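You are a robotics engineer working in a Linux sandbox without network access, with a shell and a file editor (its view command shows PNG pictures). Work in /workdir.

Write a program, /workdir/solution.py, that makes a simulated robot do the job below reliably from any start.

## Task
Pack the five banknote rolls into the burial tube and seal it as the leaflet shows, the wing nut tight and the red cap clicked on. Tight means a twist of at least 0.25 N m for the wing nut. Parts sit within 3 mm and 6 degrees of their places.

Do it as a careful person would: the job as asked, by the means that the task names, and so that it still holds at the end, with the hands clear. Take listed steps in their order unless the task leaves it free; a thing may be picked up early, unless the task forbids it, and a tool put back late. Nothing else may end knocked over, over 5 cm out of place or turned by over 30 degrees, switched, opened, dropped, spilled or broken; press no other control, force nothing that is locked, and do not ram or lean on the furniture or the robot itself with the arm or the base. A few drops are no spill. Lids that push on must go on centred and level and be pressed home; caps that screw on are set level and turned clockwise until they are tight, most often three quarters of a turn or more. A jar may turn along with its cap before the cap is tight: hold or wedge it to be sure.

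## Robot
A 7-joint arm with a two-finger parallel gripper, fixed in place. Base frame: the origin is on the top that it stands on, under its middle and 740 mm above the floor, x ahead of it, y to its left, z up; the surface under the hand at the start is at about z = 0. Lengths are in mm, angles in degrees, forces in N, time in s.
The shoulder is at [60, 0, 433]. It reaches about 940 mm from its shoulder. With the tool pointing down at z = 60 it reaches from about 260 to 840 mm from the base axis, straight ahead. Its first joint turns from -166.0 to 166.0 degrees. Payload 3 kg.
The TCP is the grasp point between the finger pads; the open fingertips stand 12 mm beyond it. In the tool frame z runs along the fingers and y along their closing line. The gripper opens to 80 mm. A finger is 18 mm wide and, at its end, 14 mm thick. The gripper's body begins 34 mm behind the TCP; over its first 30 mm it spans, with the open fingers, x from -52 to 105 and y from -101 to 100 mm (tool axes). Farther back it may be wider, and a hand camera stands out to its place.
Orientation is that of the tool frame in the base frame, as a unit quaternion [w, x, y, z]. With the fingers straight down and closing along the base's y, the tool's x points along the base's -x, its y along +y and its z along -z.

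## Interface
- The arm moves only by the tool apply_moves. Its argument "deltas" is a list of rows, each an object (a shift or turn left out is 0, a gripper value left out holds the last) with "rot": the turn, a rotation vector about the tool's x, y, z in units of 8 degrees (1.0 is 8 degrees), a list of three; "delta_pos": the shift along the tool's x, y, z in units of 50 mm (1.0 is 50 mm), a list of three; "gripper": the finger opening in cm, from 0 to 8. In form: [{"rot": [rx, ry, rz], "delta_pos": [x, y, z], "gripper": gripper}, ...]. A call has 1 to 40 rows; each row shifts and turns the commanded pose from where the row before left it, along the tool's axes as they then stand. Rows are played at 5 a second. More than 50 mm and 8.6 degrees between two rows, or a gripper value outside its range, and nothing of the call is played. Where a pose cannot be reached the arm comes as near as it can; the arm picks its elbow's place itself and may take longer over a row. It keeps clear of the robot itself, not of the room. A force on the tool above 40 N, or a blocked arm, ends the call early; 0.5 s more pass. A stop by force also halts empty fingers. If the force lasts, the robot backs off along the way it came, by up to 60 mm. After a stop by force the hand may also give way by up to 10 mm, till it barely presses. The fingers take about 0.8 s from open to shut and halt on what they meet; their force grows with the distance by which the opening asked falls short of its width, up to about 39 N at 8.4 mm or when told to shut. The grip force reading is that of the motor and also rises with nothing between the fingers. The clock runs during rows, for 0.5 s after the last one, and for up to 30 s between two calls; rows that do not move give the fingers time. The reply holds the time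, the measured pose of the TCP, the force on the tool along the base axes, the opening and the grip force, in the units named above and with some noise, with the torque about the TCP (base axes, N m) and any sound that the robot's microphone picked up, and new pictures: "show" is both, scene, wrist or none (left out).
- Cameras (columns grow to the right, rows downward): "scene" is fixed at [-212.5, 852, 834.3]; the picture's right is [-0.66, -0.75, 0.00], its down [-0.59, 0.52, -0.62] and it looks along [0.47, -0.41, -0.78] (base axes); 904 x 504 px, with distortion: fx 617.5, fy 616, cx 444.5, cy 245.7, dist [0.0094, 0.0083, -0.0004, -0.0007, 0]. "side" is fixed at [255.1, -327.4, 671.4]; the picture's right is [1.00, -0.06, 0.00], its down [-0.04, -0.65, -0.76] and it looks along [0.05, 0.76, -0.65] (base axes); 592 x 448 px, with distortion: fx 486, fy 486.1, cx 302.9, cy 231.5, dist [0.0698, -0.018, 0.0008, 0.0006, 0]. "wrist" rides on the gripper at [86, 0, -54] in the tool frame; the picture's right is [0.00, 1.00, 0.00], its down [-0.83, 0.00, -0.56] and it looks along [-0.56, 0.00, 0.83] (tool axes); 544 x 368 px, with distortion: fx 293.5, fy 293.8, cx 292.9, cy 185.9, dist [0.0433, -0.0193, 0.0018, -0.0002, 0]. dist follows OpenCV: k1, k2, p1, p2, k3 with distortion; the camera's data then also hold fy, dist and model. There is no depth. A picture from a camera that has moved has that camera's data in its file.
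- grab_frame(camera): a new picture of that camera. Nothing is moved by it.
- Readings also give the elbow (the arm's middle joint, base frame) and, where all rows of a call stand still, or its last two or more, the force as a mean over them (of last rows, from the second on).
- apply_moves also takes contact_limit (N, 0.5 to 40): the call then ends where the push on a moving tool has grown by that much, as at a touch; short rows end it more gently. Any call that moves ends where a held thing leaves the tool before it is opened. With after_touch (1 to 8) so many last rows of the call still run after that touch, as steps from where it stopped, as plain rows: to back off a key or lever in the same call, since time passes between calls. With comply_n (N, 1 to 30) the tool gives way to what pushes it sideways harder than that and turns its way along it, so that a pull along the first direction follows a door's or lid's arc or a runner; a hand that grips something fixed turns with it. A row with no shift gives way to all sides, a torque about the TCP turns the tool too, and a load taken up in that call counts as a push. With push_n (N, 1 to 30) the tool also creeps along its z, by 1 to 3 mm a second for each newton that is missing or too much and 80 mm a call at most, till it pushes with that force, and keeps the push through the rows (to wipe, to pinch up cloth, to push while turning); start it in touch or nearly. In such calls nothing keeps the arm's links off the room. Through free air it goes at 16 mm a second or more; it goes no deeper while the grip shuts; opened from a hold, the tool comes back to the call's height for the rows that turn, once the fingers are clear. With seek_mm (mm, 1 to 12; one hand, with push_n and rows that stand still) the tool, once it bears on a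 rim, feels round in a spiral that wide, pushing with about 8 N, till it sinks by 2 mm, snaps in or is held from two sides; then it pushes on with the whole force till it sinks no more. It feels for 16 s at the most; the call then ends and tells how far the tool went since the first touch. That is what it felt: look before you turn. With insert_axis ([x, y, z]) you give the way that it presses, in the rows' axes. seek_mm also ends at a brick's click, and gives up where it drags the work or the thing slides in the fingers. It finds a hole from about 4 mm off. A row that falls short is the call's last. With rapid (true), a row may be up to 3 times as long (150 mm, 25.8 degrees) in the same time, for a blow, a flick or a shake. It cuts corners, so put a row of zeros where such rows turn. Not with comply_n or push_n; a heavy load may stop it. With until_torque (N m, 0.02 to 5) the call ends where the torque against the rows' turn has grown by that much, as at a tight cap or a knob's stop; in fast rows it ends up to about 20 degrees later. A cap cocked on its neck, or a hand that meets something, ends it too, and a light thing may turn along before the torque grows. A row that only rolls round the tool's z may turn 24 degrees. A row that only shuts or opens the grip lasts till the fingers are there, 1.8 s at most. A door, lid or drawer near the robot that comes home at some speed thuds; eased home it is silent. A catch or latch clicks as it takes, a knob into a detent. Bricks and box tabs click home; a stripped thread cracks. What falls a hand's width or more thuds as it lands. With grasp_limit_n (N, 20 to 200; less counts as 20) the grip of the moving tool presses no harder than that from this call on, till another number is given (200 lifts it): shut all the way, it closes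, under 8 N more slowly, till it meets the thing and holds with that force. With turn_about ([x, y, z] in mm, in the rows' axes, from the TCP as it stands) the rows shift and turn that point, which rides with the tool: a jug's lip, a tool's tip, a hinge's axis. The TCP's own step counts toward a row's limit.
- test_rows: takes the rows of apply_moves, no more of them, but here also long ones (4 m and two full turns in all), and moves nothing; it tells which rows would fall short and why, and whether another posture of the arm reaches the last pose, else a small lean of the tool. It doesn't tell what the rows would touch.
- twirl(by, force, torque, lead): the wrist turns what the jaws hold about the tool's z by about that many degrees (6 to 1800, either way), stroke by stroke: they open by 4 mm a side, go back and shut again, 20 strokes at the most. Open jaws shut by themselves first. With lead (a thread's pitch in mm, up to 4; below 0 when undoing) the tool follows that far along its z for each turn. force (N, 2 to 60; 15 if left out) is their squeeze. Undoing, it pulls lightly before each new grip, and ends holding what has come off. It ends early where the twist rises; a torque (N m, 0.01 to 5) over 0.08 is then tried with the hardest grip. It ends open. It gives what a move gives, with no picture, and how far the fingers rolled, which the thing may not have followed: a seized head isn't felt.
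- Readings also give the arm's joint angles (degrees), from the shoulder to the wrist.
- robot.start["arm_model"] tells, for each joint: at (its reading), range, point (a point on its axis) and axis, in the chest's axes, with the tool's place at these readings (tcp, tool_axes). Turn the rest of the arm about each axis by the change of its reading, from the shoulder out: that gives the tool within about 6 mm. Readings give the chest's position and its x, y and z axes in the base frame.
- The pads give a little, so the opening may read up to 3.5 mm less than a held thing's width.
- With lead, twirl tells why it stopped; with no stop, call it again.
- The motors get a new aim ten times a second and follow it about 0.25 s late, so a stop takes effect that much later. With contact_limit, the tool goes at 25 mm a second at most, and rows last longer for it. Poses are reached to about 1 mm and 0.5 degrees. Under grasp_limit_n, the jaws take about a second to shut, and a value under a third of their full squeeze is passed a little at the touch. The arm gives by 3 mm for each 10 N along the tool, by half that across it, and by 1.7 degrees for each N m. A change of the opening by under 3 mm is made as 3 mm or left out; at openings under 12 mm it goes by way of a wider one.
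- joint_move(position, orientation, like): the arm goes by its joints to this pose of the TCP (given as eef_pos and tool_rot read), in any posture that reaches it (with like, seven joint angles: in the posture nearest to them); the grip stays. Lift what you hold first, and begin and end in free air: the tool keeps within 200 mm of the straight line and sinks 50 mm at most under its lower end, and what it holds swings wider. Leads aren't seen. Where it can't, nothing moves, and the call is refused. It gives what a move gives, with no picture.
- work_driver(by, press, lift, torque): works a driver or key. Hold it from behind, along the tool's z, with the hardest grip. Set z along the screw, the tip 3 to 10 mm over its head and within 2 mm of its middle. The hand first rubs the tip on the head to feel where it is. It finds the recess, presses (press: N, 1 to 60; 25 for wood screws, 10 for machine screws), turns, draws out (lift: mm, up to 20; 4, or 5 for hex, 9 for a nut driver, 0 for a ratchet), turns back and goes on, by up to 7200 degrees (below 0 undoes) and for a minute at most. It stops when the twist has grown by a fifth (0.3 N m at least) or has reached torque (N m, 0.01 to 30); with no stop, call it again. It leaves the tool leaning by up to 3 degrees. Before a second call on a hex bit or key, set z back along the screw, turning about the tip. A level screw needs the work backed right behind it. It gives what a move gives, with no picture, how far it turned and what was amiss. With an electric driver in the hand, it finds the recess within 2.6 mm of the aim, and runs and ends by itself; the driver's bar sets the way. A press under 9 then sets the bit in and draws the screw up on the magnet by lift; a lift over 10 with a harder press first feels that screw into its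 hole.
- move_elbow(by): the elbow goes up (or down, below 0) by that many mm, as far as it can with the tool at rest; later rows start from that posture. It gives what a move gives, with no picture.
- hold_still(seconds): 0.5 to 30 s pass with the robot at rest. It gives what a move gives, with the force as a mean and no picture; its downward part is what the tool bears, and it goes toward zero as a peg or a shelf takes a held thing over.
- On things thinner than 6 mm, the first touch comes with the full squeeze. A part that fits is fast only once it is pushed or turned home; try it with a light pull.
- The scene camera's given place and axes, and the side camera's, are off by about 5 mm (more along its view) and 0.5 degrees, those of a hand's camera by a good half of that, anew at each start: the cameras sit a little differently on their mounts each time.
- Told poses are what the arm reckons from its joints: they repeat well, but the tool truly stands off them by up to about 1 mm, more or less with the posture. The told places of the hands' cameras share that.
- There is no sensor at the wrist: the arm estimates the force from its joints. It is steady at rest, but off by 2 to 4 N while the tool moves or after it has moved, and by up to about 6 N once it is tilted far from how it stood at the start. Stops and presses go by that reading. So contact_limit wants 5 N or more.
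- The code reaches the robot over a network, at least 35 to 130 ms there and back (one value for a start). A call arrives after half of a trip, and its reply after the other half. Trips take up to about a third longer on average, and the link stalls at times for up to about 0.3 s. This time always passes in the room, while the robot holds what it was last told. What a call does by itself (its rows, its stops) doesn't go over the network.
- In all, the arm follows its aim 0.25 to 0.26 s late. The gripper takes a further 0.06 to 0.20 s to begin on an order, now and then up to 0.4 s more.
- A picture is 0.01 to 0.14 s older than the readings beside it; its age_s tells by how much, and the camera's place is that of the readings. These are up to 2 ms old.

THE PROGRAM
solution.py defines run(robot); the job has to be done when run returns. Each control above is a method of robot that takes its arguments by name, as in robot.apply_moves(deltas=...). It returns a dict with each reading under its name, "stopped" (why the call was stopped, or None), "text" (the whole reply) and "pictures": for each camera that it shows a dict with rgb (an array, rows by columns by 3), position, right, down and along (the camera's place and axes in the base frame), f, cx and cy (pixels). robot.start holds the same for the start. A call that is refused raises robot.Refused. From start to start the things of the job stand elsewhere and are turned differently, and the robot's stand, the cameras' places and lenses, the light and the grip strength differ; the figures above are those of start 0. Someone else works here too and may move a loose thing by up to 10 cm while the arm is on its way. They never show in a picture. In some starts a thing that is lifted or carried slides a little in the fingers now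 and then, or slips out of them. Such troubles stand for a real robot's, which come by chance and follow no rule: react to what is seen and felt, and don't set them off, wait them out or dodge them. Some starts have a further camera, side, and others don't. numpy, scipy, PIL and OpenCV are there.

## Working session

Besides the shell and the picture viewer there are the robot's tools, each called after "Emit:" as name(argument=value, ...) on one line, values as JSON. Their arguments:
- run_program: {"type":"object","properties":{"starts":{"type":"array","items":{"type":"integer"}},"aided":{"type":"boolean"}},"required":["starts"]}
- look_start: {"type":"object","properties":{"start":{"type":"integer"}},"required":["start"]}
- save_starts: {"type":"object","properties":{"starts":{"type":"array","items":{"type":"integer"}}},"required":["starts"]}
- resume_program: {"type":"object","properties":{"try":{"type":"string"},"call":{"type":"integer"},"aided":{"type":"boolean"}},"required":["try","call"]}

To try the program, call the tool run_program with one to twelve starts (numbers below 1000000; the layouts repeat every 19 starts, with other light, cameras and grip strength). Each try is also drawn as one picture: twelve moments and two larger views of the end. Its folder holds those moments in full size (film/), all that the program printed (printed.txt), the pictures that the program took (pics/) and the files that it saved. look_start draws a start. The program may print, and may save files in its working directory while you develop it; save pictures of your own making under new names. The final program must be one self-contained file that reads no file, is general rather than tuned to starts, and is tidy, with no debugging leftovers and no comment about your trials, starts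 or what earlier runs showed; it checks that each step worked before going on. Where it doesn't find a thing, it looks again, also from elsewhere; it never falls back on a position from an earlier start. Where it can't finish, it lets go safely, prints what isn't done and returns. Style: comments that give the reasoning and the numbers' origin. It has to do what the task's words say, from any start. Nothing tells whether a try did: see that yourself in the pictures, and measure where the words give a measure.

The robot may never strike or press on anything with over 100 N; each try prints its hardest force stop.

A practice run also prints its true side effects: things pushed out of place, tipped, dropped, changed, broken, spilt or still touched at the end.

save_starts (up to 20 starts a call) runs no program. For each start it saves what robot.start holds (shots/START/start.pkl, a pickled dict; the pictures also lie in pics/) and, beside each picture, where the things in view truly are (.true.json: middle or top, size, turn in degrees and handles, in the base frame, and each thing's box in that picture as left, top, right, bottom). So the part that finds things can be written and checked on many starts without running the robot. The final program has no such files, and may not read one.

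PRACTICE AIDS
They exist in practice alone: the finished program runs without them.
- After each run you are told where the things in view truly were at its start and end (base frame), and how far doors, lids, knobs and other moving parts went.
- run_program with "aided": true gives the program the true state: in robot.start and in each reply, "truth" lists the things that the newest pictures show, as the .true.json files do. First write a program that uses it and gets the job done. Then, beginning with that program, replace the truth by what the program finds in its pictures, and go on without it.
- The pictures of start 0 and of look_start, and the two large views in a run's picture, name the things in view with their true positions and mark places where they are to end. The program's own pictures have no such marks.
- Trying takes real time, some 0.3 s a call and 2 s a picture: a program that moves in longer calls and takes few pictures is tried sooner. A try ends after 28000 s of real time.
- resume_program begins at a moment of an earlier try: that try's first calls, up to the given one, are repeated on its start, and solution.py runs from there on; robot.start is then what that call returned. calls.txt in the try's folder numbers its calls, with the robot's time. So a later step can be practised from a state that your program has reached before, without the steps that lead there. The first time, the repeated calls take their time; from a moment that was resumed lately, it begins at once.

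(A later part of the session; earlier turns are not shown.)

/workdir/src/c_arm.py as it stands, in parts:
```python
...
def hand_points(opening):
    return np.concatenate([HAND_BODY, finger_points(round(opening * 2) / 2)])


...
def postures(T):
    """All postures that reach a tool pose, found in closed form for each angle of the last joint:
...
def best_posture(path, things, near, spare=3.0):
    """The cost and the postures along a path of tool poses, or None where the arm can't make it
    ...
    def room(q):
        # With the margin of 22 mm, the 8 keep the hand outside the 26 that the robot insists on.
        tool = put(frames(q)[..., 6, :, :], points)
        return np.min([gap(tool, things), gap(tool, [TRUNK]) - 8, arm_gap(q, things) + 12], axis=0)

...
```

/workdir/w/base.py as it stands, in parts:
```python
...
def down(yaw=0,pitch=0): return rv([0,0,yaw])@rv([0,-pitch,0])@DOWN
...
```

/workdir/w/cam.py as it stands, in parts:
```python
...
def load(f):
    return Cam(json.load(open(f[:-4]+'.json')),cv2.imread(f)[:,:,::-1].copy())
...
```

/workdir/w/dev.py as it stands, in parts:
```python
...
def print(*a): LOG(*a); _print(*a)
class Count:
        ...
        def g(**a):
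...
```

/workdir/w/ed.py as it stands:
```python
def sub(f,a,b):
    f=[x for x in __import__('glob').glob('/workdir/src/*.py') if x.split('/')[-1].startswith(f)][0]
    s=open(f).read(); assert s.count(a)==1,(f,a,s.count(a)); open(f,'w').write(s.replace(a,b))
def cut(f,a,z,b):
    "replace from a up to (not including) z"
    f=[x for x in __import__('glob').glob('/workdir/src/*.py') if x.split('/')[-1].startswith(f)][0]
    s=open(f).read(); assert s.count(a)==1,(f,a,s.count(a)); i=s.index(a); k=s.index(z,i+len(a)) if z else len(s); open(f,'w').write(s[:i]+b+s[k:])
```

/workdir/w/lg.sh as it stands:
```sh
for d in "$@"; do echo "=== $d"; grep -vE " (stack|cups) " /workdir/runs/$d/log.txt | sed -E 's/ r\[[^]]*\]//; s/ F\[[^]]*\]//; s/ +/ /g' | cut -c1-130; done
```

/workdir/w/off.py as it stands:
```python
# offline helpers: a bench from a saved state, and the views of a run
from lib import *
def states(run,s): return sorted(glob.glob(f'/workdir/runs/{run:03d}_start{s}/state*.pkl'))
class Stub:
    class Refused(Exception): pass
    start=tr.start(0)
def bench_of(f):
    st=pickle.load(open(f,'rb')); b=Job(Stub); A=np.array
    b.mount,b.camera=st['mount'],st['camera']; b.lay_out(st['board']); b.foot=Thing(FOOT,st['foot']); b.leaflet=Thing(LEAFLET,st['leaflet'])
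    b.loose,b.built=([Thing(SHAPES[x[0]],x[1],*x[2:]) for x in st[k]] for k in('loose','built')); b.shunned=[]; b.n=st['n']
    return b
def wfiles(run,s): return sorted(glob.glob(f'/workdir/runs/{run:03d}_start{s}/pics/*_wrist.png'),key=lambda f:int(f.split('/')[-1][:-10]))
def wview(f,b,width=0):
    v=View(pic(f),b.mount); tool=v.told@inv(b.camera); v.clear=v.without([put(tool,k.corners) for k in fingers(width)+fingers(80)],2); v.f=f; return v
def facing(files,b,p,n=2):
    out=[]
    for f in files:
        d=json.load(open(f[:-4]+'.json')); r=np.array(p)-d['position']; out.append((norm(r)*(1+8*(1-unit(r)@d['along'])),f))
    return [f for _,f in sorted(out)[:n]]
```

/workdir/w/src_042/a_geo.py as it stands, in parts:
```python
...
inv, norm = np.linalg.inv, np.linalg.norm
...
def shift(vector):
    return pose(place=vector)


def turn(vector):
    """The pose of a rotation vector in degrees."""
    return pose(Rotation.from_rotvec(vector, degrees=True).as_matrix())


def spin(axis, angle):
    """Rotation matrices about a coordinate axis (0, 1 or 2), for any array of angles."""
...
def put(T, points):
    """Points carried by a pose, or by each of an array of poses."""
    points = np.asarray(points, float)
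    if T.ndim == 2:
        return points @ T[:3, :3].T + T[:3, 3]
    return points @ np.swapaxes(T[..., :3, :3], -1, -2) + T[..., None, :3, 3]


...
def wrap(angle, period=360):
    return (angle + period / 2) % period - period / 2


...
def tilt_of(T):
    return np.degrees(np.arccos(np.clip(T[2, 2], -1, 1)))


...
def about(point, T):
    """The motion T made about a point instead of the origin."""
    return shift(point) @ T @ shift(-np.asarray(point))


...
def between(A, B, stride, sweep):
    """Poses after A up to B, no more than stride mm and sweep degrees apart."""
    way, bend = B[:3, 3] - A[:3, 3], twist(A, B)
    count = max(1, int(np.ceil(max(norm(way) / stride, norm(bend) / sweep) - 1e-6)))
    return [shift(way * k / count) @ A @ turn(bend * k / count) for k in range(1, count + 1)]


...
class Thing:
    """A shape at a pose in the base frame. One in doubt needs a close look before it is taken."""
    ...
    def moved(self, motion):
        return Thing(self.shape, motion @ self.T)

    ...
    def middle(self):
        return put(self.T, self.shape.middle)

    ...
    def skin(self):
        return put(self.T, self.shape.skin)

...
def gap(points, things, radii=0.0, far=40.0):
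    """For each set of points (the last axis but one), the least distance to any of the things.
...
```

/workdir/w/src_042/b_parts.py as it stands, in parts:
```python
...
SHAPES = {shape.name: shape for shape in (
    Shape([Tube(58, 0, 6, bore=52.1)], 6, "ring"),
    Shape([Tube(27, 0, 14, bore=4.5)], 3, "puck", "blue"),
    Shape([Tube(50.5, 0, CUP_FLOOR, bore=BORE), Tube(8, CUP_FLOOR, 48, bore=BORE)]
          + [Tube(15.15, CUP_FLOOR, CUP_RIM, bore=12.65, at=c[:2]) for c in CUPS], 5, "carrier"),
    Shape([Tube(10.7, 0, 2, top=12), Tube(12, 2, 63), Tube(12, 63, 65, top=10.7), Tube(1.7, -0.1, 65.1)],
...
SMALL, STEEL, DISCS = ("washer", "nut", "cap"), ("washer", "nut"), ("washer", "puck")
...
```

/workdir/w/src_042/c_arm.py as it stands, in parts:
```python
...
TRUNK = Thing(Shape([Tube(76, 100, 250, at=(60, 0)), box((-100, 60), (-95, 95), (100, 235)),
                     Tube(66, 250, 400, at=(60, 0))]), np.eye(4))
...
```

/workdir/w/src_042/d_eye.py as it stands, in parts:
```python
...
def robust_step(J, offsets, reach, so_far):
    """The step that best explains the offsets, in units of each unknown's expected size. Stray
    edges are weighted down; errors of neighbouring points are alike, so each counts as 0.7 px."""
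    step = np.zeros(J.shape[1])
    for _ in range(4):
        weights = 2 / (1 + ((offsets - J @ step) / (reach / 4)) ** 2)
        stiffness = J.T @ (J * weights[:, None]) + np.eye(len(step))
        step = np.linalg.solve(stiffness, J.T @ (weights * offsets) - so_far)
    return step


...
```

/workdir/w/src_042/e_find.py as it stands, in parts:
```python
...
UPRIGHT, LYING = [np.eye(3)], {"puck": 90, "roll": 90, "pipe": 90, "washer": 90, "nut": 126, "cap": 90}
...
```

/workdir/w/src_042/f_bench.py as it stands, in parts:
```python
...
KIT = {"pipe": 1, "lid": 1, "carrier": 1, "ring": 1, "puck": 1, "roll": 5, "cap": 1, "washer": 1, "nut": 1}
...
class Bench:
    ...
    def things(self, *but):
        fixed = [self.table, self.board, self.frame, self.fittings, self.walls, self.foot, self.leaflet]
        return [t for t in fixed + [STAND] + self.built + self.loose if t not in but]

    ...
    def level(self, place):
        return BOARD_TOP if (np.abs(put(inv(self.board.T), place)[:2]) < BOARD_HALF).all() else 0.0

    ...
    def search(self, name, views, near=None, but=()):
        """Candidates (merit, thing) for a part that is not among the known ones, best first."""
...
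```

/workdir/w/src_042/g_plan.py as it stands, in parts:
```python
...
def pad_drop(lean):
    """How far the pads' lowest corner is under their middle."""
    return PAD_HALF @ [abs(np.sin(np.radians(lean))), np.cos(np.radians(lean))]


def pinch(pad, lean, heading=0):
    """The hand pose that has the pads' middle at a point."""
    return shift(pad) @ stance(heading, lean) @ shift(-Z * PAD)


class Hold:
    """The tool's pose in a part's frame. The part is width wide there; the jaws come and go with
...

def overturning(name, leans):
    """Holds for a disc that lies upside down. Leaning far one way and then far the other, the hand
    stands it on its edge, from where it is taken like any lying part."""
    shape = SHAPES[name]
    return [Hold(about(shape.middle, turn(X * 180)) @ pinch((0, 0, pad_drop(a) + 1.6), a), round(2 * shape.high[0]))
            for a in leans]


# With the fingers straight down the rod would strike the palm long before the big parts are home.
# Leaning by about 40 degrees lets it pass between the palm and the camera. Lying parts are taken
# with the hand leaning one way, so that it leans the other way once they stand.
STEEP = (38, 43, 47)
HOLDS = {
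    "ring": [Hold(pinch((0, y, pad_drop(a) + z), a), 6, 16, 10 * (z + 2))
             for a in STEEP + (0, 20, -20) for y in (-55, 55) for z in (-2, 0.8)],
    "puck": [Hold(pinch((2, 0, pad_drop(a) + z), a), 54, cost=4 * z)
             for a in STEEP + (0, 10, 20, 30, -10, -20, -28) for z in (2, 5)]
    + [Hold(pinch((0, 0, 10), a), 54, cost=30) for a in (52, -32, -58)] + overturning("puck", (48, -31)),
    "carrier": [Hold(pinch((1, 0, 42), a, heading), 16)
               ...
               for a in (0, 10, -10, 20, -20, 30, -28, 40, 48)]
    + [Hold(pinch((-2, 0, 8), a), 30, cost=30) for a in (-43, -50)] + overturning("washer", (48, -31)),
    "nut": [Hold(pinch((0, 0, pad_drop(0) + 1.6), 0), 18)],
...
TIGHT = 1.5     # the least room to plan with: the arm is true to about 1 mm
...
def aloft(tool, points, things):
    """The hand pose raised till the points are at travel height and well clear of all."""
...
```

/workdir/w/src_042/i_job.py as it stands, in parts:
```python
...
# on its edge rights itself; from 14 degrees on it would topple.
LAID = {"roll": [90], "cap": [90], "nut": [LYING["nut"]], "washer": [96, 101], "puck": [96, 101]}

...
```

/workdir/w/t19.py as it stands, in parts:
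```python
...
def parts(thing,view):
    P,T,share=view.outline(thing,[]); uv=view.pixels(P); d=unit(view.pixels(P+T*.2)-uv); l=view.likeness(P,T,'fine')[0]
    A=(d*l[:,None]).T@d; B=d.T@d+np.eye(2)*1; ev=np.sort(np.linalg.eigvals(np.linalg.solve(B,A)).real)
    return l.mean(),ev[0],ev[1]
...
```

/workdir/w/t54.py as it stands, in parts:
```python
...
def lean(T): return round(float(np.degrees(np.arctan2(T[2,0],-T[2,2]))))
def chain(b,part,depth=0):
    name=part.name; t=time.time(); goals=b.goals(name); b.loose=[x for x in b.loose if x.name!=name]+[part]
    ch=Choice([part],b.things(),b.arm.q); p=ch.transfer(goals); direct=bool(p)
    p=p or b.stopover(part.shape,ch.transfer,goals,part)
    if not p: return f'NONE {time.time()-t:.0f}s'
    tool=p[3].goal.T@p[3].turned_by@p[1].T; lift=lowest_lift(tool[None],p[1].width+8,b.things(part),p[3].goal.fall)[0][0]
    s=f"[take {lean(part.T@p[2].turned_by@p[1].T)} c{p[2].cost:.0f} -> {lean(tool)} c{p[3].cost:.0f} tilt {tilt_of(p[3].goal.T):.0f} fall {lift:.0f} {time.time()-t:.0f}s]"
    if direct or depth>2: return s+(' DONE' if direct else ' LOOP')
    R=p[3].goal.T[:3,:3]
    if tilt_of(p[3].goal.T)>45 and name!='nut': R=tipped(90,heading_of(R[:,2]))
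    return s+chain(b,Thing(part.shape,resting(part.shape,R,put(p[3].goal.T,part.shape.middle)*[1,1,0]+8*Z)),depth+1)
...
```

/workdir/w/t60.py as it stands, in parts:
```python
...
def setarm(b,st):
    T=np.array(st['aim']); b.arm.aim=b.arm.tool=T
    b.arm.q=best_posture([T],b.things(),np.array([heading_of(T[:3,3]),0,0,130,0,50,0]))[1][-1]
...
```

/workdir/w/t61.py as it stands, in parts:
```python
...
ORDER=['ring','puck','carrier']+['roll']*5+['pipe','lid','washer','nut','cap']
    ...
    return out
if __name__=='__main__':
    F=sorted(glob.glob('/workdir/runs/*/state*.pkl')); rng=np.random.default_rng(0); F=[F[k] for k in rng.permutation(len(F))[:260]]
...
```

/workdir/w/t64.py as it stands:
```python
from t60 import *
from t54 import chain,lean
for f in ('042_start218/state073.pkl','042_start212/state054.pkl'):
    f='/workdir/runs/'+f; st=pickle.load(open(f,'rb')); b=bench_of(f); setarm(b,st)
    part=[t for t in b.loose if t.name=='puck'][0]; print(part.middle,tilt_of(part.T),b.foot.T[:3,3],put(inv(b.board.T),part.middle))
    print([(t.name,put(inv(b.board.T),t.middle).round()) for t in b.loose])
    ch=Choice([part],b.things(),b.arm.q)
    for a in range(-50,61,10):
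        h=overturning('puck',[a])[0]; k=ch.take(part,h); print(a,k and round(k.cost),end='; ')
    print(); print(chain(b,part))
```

```bash
cd /workdir; grep -h -A3 "DROP lid" runs/*/log.txt | grep -E "DROP|TRUE" | cut -c1-100; sh w/lg.sh 042_start216 | grep -B12 -A6 "not where" | cut -c1-120 | head -70
```

```text
DROP lid in lift #239 at [ 118. -225.  168.]
   TRUE lid [117.0, -223.0, 24.0] tilt 0 yaw -135.0
DROP lid in travel 0.94 #257 at [ 391. -228.  248.]
   TRUE lid [402.0, -266.0, 32.0] tilt 157 yaw 178.0
DROP lid in travel 0.62 #258 at [437. -16. 246.]
   TRUE lid [384.0, -111.0, 28.0] tilt 5 yaw -60.0
DROP lid in travel 0.32 #275 at [426. -46. 247.]
   TRUE lid [436.0, -83.0, 29.0] tilt 9 yaw -85.0
DROP lid in travel 0.40 #526 at [439.  50. 247.]
   TRUE lid [349.0, -75.0, 24.0] tilt 0 yaw -71.0
DROP lid in travel 0.78 #315 at [440.  50. 247.]
   TRUE lid [471.0, 14.0, 32.0] tilt 156 yaw -144.0
DROP lid in travel 0.85 #546 at [438. 385. 247.]
   TRUE lid [473.0, 376.0, 30.0] tilt 159 yaw -69.0
DROP lid in travel 0.16 #256 at [427. -96. 247.]
   TRUE lid [276.0, -214.0, 24.0] tilt 0 yaw -87.0
DROP lid in travel 0.70 #273 at [ 407. -121.  246.]
   TRUE lid [389.0, -238.0, 24.0] tilt 180 yaw 111.0
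DROP lid in lift #247 at [ 243. -178.  168.]
   TRUE lid [240.0, -174.0, 24.0] tilt 0 yaw -90.0
DROP lid in travel 0.63 #264 at [339. -54. 267.]
   TRUE lid [299.0, -219.0, 24.0] tilt 180 yaw 29.0
DROP lid in travel 0.40 #297 at [329. 364. 263.]
   TRUE lid [242.0, 228.0, 24.0] tilt 180 yaw 22.0
DROP lid in travel 0.14 #484 at [333. 257. 263.]
   TRUE lid [279.0, 170.0, 24.0] tilt 0 yaw -87.0
DROP lid in travel 0.57 #502 at [351. 298. 247.]
   TRUE lid [248.0, 97.0, 24.0] tilt 180 yaw -73.0
DROP lid in travel 0.15 #258 at [ 272. -207.  264.]
   TRUE lid [202.0, -237.0, 24.0] tilt 0 yaw -85.0
DROP lid in travel 0.66 #277 at [ 320. -177.  247.]
   TRUE lid [190.0, -260.0, 24.0] tilt 0 yaw -49.0
#142 299s relocated roll d[-0.4 0. 0. ] E[-0.2 0.4 -0.1] t90/90 merit=0.42 sights=1.0
#144 301s relocated roll d[-0.1 -0. 0. ] E[-0.4 0.4 -0.1] t90/90 merit=0.44 sights=1.0
#147 306s gripped p[109.4 699.6 17.5] w23.0 g21.1 off[-0.1 0. 0.2] 
#150 313s in hand roll d[ 0.4 -0. -0.1] E[0.9 0.3 0.9] t1/0 merit=0.47
#152 317s in hand roll d[-0.5 -0.1 -0.1] E[-0.2 0.3 0.2] t1/1 merit=0.44
#154 321s lowered p[386.2 404.4 105.3] w23.0 g21.4 off[ 0.5 0.6 -0.5] lift=0.0
#159 327s placed roll d[-0.2 -0.1 0.3] E[ 0.1 -0.3 0.1] t0/0 merit=0.0 sights=0.0 free=0.0 dz=4.0 tilt=0.06
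#161 331s placed roll d[-0.2 0.2 0.4] E[ 0.1 -0. 0.3] t0/0 merit=0.42 sights=0.83 free=0.45 dz=1.51 tilt=3.13
== roll at call 161
#161 331s restage p[393.1 389.2 215.1] w80.0 g0.0 place=[236. 353.7 19.9] take=70.53 leave=64.89 lean=105 w=24.0
#164 344s relocated roll d[ 0.3 -0.7 0. ] E[ 0.4 -0.5 -0.1] t90/90 merit=0.48 sights=1.0
#166 347s relocated roll d[-0. -0.1 0. ] E[-49.7 -37.6 -0.1] t90/90 merit=0.0 sights=1.0
Trouble with the roll: the roll is not where it was.
== backed off at call 168
#170 352s examined roll d[50.1 37. -0. ] E[ 0.5 -0.4 -0.1] t90/90 merit=0.44
#170 352s ends roll d[0. 0. 0.] E[ 0.5 -0.4 -0.1] t90/90 clear=4.708220958709717
#173 358s examined roll d[50. 37.6 -0. ] E[ 0.4 0.1 -0.1] t90/90 merit=0.43
#173 358s ends roll d[0. 0. 0.] E[ 0.4 0.1 -0.1] t90/90 clear=4.480515956878662
#173 358s restage p[321.6 781.6 149.8] w80.0 g0.0 place=[207.9 402.4 19.9] take=58.87 leave=51.7 lean=138 w=24.0
#176 369s relocated roll d[ 0.2 -0.7 0. ] E[ 0.6 -0.5 -0.1] t90/90 merit=0.46 sights=1.0
#178 371s relocated roll d[-0.1 -0.1 0. ] E[ 0.5 -0.6 -0.1] t90/90 merit=0.43 sights=1.0
#181 376s gripped p[259.4 811.2 23.8] w22.7 g24.4 off[-0. -0.2 0.4] 
#185 385s in hand roll d[-0.3 0.4 0.4] E[-0. 1.1 0.8] t89/90 merit=0.47
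#187 390s lowered p[203.6 396.8 32.7] w22.7 g24.0 off[-0.4 0.7 2. ] lift=2.25
#189 393s plan roll p[203.3 396. 163.6] w32.6 g0.0 take=54.59 leave=79.28 lean=77 w=24.0
#192 400s relocated roll d[ 0.7 -0.6 0. ] E[-5.4 0.3 -0.1] t90/90 merit=0.11 sights=1.0
Trouble with the roll: the roll is not where it was.
== backed off at call 194
#196 405s examined roll d[ 5.9 -0.5 0.1] E[-0.3 0.4 -0.1] t90/90 merit=0.47
#196 405s ends roll d[0. 0. 0.] E[-0.3 0.4 -0.1] t90/90 clear=1.5600510835647583
#198 409s examined roll d[ 6.2 -0.6 0.1] E[ 0.1 0.3 -0.1] t90/90 merit=0.44
#198 409s ends roll d[0. 0. 0.] E[ 0.1 0.3 -0.1] t90/90 clear=1.5538331270217896
#198 409s plan roll p[182.5 368.7 147. ] w80.0 g0.1 take=44.22 leave=76.54 lean=77 w=24.0
```

```bash
cd /workdir/w; cat > e16.py <<'E'
from ed import *
cut('g_','def overturning','\n\n\n# With the fingers straight','''def overturning(name):
    """Holds for a disc that lies upside down. Leaning far one way and then far the other, the hand
    stands it on its edge, from where it is taken like any lying part. The upright holds only serve
    to get it out into the open first."""
    shape = SHAPES[name]
    over = about(shape.middle, turn(X * 180))
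    return [Hold(over @ pinch((0, 0, pad_drop(a) + 1.6), a), round(2 * shape.high[0]))
            for a in (48, -31, 20, 0, -10)]''')
sub('g_','overturning("puck", (48, -31))','overturning("puck")')
sub('g_','overturning("washer", (48, -31))','overturning("washer")')
sub('i_','''LAID = {"roll": [90], "cap": [90], "nut": [LYING["nut"]], "washer": [96, 101], "puck": [96, 101]}''','''LAID = {"roll": [90], "cap": [90], "nut": [LYING["nut"]], **dict.fromkeys(DISCS, [96, 101, 180])}''')
sub('i_','''        for _ in range(4):
            parts, goals''','''        for _ in range(5):
            parts, goals''')
E
python3 e16.py; sed -i "s/if tilt_of(p\[3\].goal.T)>45 and name!='nut'/if 170>tilt_of(p[3].goal.T)>45 and name!='nut'/; s/depth>2/depth>3/" t54.py; python3 t64.py | grep -E "NONE|DONE|LOOP"
cat > t65.py <<'E'
# parts moved by up to 10 cm: is there still a plan?
from t60 import *
from t54 import chain
from t61 import ORDER
import multiprocessing as mp
def job(a):
    f,seed=a; st=pickle.load(open(f,'rb'))
    if st['held'] or len(st['built'])>=13: return
    try: b=bench_of(f); setarm(b,st)
    except Exception as e: return
    name=ORDER[len(b.built)]; parts=[t for t in b.loose if t.name==name]; rng=np.random.default_rng(seed)
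    if not parts: return
    part=parts[rng.integers(len(parts))]
    if min(abs(wrap(tilt_of(part.T),90)),abs(tilt_of(part.T)-LYING['nut']))>1 or tilt_of(part.T)>170 or part.doubt and name not in SMALL: return
    for _ in range(50):
        t=part.moved(shift(spin(2,rng.uniform(0,360))@X*rng.uniform(30,100))); t=t.moved(shift(Z*(b.level(t.middle)-t.skin[:,2].min())))
        if gap(t.skin,b.things(part,b.table,b.board))>8 and gap(t.skin,[b.board])>-.5 and gap(t.middle[None],b.things(part,b.table,b.board),far=60)>t.shape.high[0]: break
    else: return
    others=[x for x in parts if x is not part]
    for x in others: x.name='other'
    r=chain(b,t); return f,seed,name,put(inv(b.board.T),t.middle).round(),t.middle.round(),round(tilt_of(t.T)),r,t.T
if __name__=='__main__':
    F=sorted(glob.glob('/workdir/runs/0[12]*/state*.pkl')); rng=np.random.default_rng(1); F=[(F[k],k) for k in rng.permutation(len(F))[:600]]
    with mp.Pool() as p: R=[r for r in p.map(job,F,1) if r]
    pickle.dump(R,open('moved.pkl','wb'))
    for n in KIT:
        Q=[r for r in R if r[2]==n]; print(n,len(Q),sum('DONE' not in r[6] for r in Q))
    for r in R:
        if 'DONE' not in r[6]: print(r[0][14:],*r[1:6],r[6][-60:])
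E
OMP_NUM_THREADS=1 OPENBLAS_NUM_THREADS=1 python3 t65.py
```

```text
Still running in the background as job /tmp/bash_jobs.1000/942b04e723f5 (pid 8171).Traceback (most recent call last):
  File "/workdir/w/t64.py", line 9, in <module>
    h=overturning('puck',[a])[0]; k=ch.take(part,h); print(a,k and round(k.cost),end='; ')
      ~~~~~~~~~~~^^^^^^^^^^^^
TypeError: overturning() takes 1 positional argument but 2 were given
```

```bash
cat /tmp/bash_jobs.1000/942b04e723f5/stdout | cut -c1-170; cd /workdir/w; sed -i '/for a in range(-50/,+1d' t64.py; python3 t64.py | grep -E "NONE|DONE|LOOP"
```

```text
pipe 53 0
lid 41 0
carrier 45 0
ring 0 0
puck 44 14
roll 118 6
cap 63 0
washer 25 1
nut 27 0
011_start11/state033.pkl 4 puck [-144.   35.   15.] [175.  34.  15.] 0 NONE 1s
019_start74/state197.pkl 476 roll [253. 273.  12.] [571. 323.  12.] 90 NONE 1s
023_start99/state033.pkl 850 puck [-127.    7.   15.] [191.   8.  15.] 0 NONE 1s
023_start104/state033.pkl 747 puck [-143.   15.   15.] [174.  15.  15.] 0 NONE 1s
017_start32/state033.pkl 151 puck [-155.   73.    7.] [ 163. -128.    7.] 0 NONE 0s
017_start30/state033.pkl 129 puck [-135.  101.   15.] [183. 101.  15.] 0 NONE 1s
016_start4/state033.pkl 36 puck [-181.  -71.    7.] [137. -71.   7.] 0 NONE 0s
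018_start43/state033.pkl 220 puck [-156.   93.    7.] [181. -49.   7.] 0 NONE 0s
018_start40/state033.pkl 175 puck [-139.   19.   15.] [178. -31.  15.] 0 NONE 1s
019_start58/state033.pkl 323 puck [-164.  110.    7.] [151. -67.   7.] 0 NONE 0s
020_start90/state033.pkl 651 puck [-155.   32.    7.] [163.  83.   7.] 0 NONE 0s
018_start45/state106.pkl 254 roll [137. 392.  33.] [454. 791.  33.] 0 NONE 1s
019_start69/state033.pkl 428 puck [-146.   15.   15.] [172.  15.  15.] 0 NONE 1s
019_start74/state176.pkl 475 roll [238. 235.  12.] [556. 285.  12.] 90 NONE 0s
018_start51/state160.pkl 299 roll [286. 278.  12.] [604.  78.  12.] 90 NONE 0s
019_start66/state033.pkl 383 puck [-163.   63.    7.] [155.  63.   7.] 0 NONE 0s
023_start96/state310.pkl 812 washer [ 114. -351.    5.] [  21. -589.    5.] 0 NONE 0s
020_start83/state171.pkl 617 roll [118. 454.  12.] [435. 853.  12.] 90 NONE 1s
019_start68/state179.pkl 419 roll [278. 247.  12.] [596. 246.  12.] 90 NONE 0s
023_start98/state033.pkl 834 puck [-155.   12.    7.] [164.  61.   7.] 0 NONE 0s
019_start68/state033.pkl 413 puck [-131.   95.   15.] [187.  94.  15.] 0 NONE 0s
[take -10 c65 -> 69 c34 tilt 101 fall 0 2s][take 32 c108 -> -58 c50 tilt 0 fall 27 1s] DONE
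NONE 0s
```

```bash
cd /workdir; for f in $(grep -lE "not where it was|not between|met something" runs/0[0-3]*/log.txt); do python3 - $f <<'E'
import sys,re
L=open(sys.argv[1]).read().split('\n')
for i,l in enumerate(L):
    if re.search('not where it was|not between|met something',l):
        ex=[x for x in L[i+1:i+8] if 'examined' in x][:1]; g=[x for x in L[i+1:i+25] if 'gripped' in x][:1]
        if ex and g and re.search(r' d\[',ex[0]):
            d=re.search(r'examined (\w+) d\[([^]]*)',ex[0]); p=re.search(r'p\[([^]]*)',g[0]); v=[float(x) for x in d[2].split()]; q=[round(float(x)) for x in p[1].split()]
            n=(v[0]**2+v[1]**2)**.5
            if n>15: print(sys.argv[1][5:-8],d[1],[round(x) for x in v],round(n),'->',q,round((q[0]**2+q[1]**2)**.5))
E
done
```

```text
018_start42 carrier [23, 52, 0] 57 -> [266, 224, 53] 348
018_start54 puck [14, -76, 0] 77 -> [231, -55, 24] 237
019_start64 pipe [7, -89, 0] 89 -> [364, 194, 115] 412
019_start69 puck [8, -61, 0] 61 -> [224, 10, 24] 224
019_start74 washer [-37, -66, -7] 76 -> [392, -372, 16] 540
020_start76 puck [4, -64, 0] 64 -> [223, 411, 25] 468
020_start78 lid [31, 44, 0] 54 -> [274, -184, 41] 330
020_start83 puck [-20, -86, 0] 88 -> [213, 382, 24] 437
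020_start92 pipe [46, -84, 0] 96 -> [396, -216, 115] 451
023_start100 washer [-67, 8, -5] 67 -> [-182, -392, 17] 432
023_start103 puck [25, -58, 0] 63 -> [239, 314, 25] 395
023_start111 lid [32, -52, 0] 61 -> [276, -281, 42] 394
023_start96 pipe [19, -22, 0] 29 -> [144, -421, 115] 445
034_start206 puck [26, -67, 0] 72 -> [244, -45, 24] 248
```

```bash
cd /workdir/w; cat > t66.py <<'E'
from t60 import *
from t54 import lean
from collections import Counter
def why(part,hold,things,near):
    opening=hold.width+hold.spare; C=Counter(); points=np.concatenate([hand_points(80)[::3],put(inv(hold.T),part.shape.skin)])
    for a in range(0,360,10):
        tool=part.T@turn(Z*a)@hold.T
        if tool[2,2]>.1: return None
        if room(tool[None],opening,things)[0]<TIGHT: C['room']+=1; continue
        if not len(postures(tool)): C['ik']+=1; continue
        if not best_posture([tool],things,near): C['arm']+=1; continue
        top=aloft(tool,points,things); way=np.array(between(tool,top,15,10))
        if room(way,opening,things).min()<TIGHT: C['way']+=1; continue
        if gap(put(top,points),things+[TRUNK])<=12: C['top']+=1; continue
        if not best_posture([tool,top],things,near): C['path']+=1; continue
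        C['OK']+=1
    return dict(C)
for r in pickle.load(open('moved.pkl','rb')):
    if r[1] in (413,850,651,220):
        b=bench_of(r[0]); setarm(b,pickle.load(open(r[0],'rb'))); old=[t for t in b.loose if t.name=='puck']; part=Thing(SHAPES['puck'],r[7]); print(r[4],b.foot.T[:3,3])
        for h in HOLDS['puck'][:21:2]: print('  ',lean(h.T),why(part,h,b.things(*old),b.arm.q))
E
python3 t66.py
```

```text
[191.   8.  15.] [347.48   0.44   7.83]
   38 {'arm': 5, 'room': 31}
   43 {'arm': 5, 'room': 31}
   47 {'arm': 6, 'room': 29, 'way': 1}
   0 {'room': 36}
   10 {'room': 36}
   20 {'room': 36}
   30 {'arm': 5, 'room': 31}
   -10 {'room': 36}
   -20 {'room': 36}
   -28 {'room': 36}
   52 {'room': 36}
[181. -49.   7.] [ 246.31 -246.02    7.93]
   38 {'room': 36}
   43 {'room': 36}
   47 {'room': 36}
   0 {'room': 36}
   10 {'room': 36}
   20 {'room': 36}
   30 {'room': 36}
   -10 {'room': 36}
   -20 {'room': 36}
   -28 {'room': 36}
   52 {'room': 36}
[163.  83.   7.] [347.86  50.17   8.29]
   38 {'room': 36}
   43 {'room': 36}
   47 {'room': 36}
   0 {'room': 36}
   10 {'room': 36}
   20 {'room': 36}
   30 {'room': 36}
   -10 {'room': 36}
   -20 {'room': 36}
   -28 {'room': 36}
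   52 {'room': 36}
[187.  94.  15.] [347.77  -0.77   7.94]
   38 {'room': 36}
   43 {'room': 36}
   47 {'room': 36}
   0 {'room': 36}
   10 {'room': 36}
   20 {'room': 36}
   30 {'room': 36}
   -10 {'room': 36}
   -20 {'room': 36}
   -28 {'room': 35, 'path': 1}
   52 {'room': 36}
```

```bash
cd /workdir; grep -v "examined" runs/042_start214/log.txt | grep -vE " (stack) " | sed -n '/DROP roll in travel 0.99/,$p' | sed -E 's/ r\[[^]]*\]//; s/ F\[[^]]*\]//; s/ +/ /g' | cut -c1-135 | grep -v relocated | head -90
```

```text
DROP roll in travel 0.99 #226 at [ 229. -281. 258.]
 TRUE roll [277.0, -230.0, 83.0] tilt 0 yaw 96.0
 TRUE roll [222.0, -294.0, 86.0] tilt 55 yaw 109.0
 TRUE roll [602.0, -133.0, 12.0] tilt 90 yaw -131.0
 TRUE roll [240.0, -212.0, 83.0] tilt 0 yaw -5.0
 TRUE roll [211.0, -241.0, 83.0] tilt 0 yaw 108.0
#229 524s placed roll d[-1.2 -1.1 -0.5] E[ 7.6 15.5 -4.5] t0/55 merit=0.0 sights=0.0 free=0.0 dz=4.0 tilt=0.19
#231 527s placed roll d[-0.7 0.6 0.5] E[ 8. 17.2 -3.5] t1/55 merit=0.0 sights=0.71 free=0.0 dz=0.75 tilt=2.69
#233 529s placed roll d[0.3 0.8 0.9] E[ 9. 17.4 -3.1] t0/55 merit=0.02 sights=0.76 free=0.05 dz=40.12 tilt=5.23
The roll is not yet as it should be.
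#233 529s restage p[ 242.4 -318.5 208.1] w80.0 g0.1 place=[ -29.6 -408.7 7.8] take=25.86 leave=25.88 lean=77 w=24.0
#241 572s gripped p[ 620.4 -147.9 16.4] w22.9 g23.2 off[-0.2 0.2 0.3] 
 #245 SOUND ['heard: thud']
DROP roll in travel 0.26 #246 at [ 412. -340. 612.]
Trouble with the roll: let go on purpose.
 TRUE roll [277.0, -230.0, 83.0] tilt 0 yaw 96.0
 TRUE roll [222.0, -294.0, 86.0] tilt 55 yaw 109.0
 TRUE roll [598.0, -90.0, 12.0] tilt 90 yaw -38.0
 TRUE roll [240.0, -212.0, 83.0] tilt 0 yaw -5.0
 TRUE roll [211.0, -241.0, 83.0] tilt 0 yaw 108.0
== backed off at call 248
#257 626s ends roll d[0. 0. 0.] E[-23.2 -34.8 21.1] t64/90 clear=0.0
#260 632s ends roll d[0. 0. 0.] E[ 0.5 0.4 -0. ] t90/90 clear=11.435772895812988
#260 632s plan roll p[ 602.2 -139.8 157.1] w0.0 g8.4 take=45.08 leave=35.04 lean=-52 w=24.0
#268 656s gripped p[612.1 -71.7 17.2] w23.1 g20.6 off[-0.1 0.3 -0.2] 
 #271 SOUND ['heard: thud']
DROP roll in travel 0.21 #272 at [ 505. -196. 277.]
Trouble with the roll: let go on purpose.
 TRUE roll [277.0, -230.0, 83.0] tilt 0 yaw 96.0
 TRUE roll [222.0, -294.0, 86.0] tilt 55 yaw 109.0
 TRUE roll [521.0, -188.0, 12.0] tilt 90 yaw 77.0
 TRUE roll [240.0, -212.0, 83.0] tilt 0 yaw -5.0
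 TRUE roll [211.0, -241.0, 83.0] tilt 0 yaw 108.0
== backed off at call 274
#277 669s ends roll d[0. 0. 0.] E[-0.1 1. -0. ] t90/90 clear=7.751495361328125
#280 681s ends roll d[0. 0. 0.] E[-0.3 0.6 -0. ] t90/90 clear=10.550423622131348
#280 681s restage p[ 528.8 -156.8 147.7] w0.0 g5.8 place=[ -29.6 -441.2 19.7] take=28.27 leave=25.92 lean=48 w=65.1
#287 713s gripped p[ 520.5 -185.2 25.7] w64.4 g21.8 off[-0.4 0.6 0. ] 
DROP roll in lift #289 at [ 521. -185. 140.]
Trouble with the roll: let go on purpose.
 TRUE roll [277.0, -230.0, 83.0] tilt 0 yaw 96.0
 TRUE roll [222.0, -294.0, 86.0] tilt 55 yaw 109.0
 TRUE roll [521.0, -189.0, 12.0] tilt 90 yaw 78.0
 TRUE roll [240.0, -212.0, 83.0] tilt 0 yaw -5.0
 TRUE roll [211.0, -241.0, 83.0] tilt 0 yaw 108.0
== backed off at call 291
#293 723s ends roll d[0. 0. 0.] E[ 0.2 1.1 -0.1] t90/90 clear=6.939279079437256
#296 735s ends roll d[0. 0. 0.] E[0.3 0.7 1.6] t90/90 clear=9.99434757232666
#296 735s restage p[ 528.9 -157.6 147.4] w0.9 g0.1 place=[ -29.6 -441.2 19.7] take=28.78 leave=25.41 lean=48 w=65.1
#303 768s gripped p[ 521.9 -187.4 25.8] w64.3 g21.5 off[ 0.3 -0.1 -0. ] 
 #304 SOUND ['heard: thud']
 #304 STOP apply_moves: stopped in row 8: the held thing left the tool; the commanded pose is now the measured one
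Trouble with the roll: the hand did not arrive (stopped in row 8: the held thing left the tool; the commanded pose is now the measured 
 TRUE roll [517.0, -193.0, 12.0] tilt 90 yaw 70.0
== backed off at call 306
#308 774s ends roll d[0. 0. 0.] E[ 0. 1. -0.] t90/90 clear=4.236555099487305
#311 786s ends roll d[0. 0. 0.] E[0.1 0.8 1.1] t90/90 clear=6.024202346801758
#311 786s restage p[ 524.4 -161.8 147.5] w0.0 g19.8 place=[ -29.6 -441.2 19.7] take=28.38 leave=23.59 lean=40 w=65.1
#319 820s gripped p[ 517.4 -191.6 24.8] w64.3 g21.1 off[ 0.3 -0. 0.2] 
#323 829s in hand roll d[ 0.2 0.4 -5.2] E[0.7 0.5 0.7] t90/90 merit=0.42
 #324 STOP apply_moves: stopped in row 6: the held thing left the tool; the commanded pose is now the measured one
 TRUE roll [-29.0, -410.0, 20.0] tilt 90 yaw -179.0
#328 838s ends roll d[0. 0. 0.] E[-0.3 -0.8 -0.1] t90/90 clear=2.9185221195220947
#331 848s ends roll d[0. 0. 0.] E[-0.4 1.4 -0.1] t90/90 clear=6.486672878265381
#331 848s plan roll p[ 1.6 -409.9 147.3] w72.7 g0.1 take=117.52 leave=44.33 lean=-60 w=24.0
#339 878s gripped p[ -29.6 -384.3 24.2] w22.9 g20.9 off[-0.2 -0.1 0.5] 
#343 889s in hand roll d[-0.6 0. 0.1] E[-0.7 -0.3 0.3] t1/0 merit=0.49
 #347 STOP apply_moves: stopped in row 6: the force on the tool changed by as much as was asked; the commanded pose now lies on the row
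#347 896s lowered p[ 229. -282.4 120.9] w23.0 g21.4 off[-1. -2.2 13.1] lift=10.31
#348 913s felt p[ 229.9 -287.4 113.9] w23.0 g21.7 off[-0.1 -7.2 6.1] 
Trouble with the roll: the roll slid off beside its place.
== backed off at call 350
#353 925s in hand roll d[2.5 0.2 0.3] E[ -6. -0.6 -23.1] t2/28 merit=0.13
Trouble with the roll: the roll is not seen in the hand.
== backed off at call 355
Stopped: seven attempts with the roll failed. Not done: put the roll on, put the roll on, check the carrier, put the pipe on, put the l
#357 934s in hand roll d[2.2 0.3 0.3] E[ -6.3 -0.5 -22.7] t1/28 merit=0.13
#359 938s lowered p[ -34.6 -410.3 70.9] w23.0 g21.7 off[-0.1 0.1 5.1] lift=5.75
```

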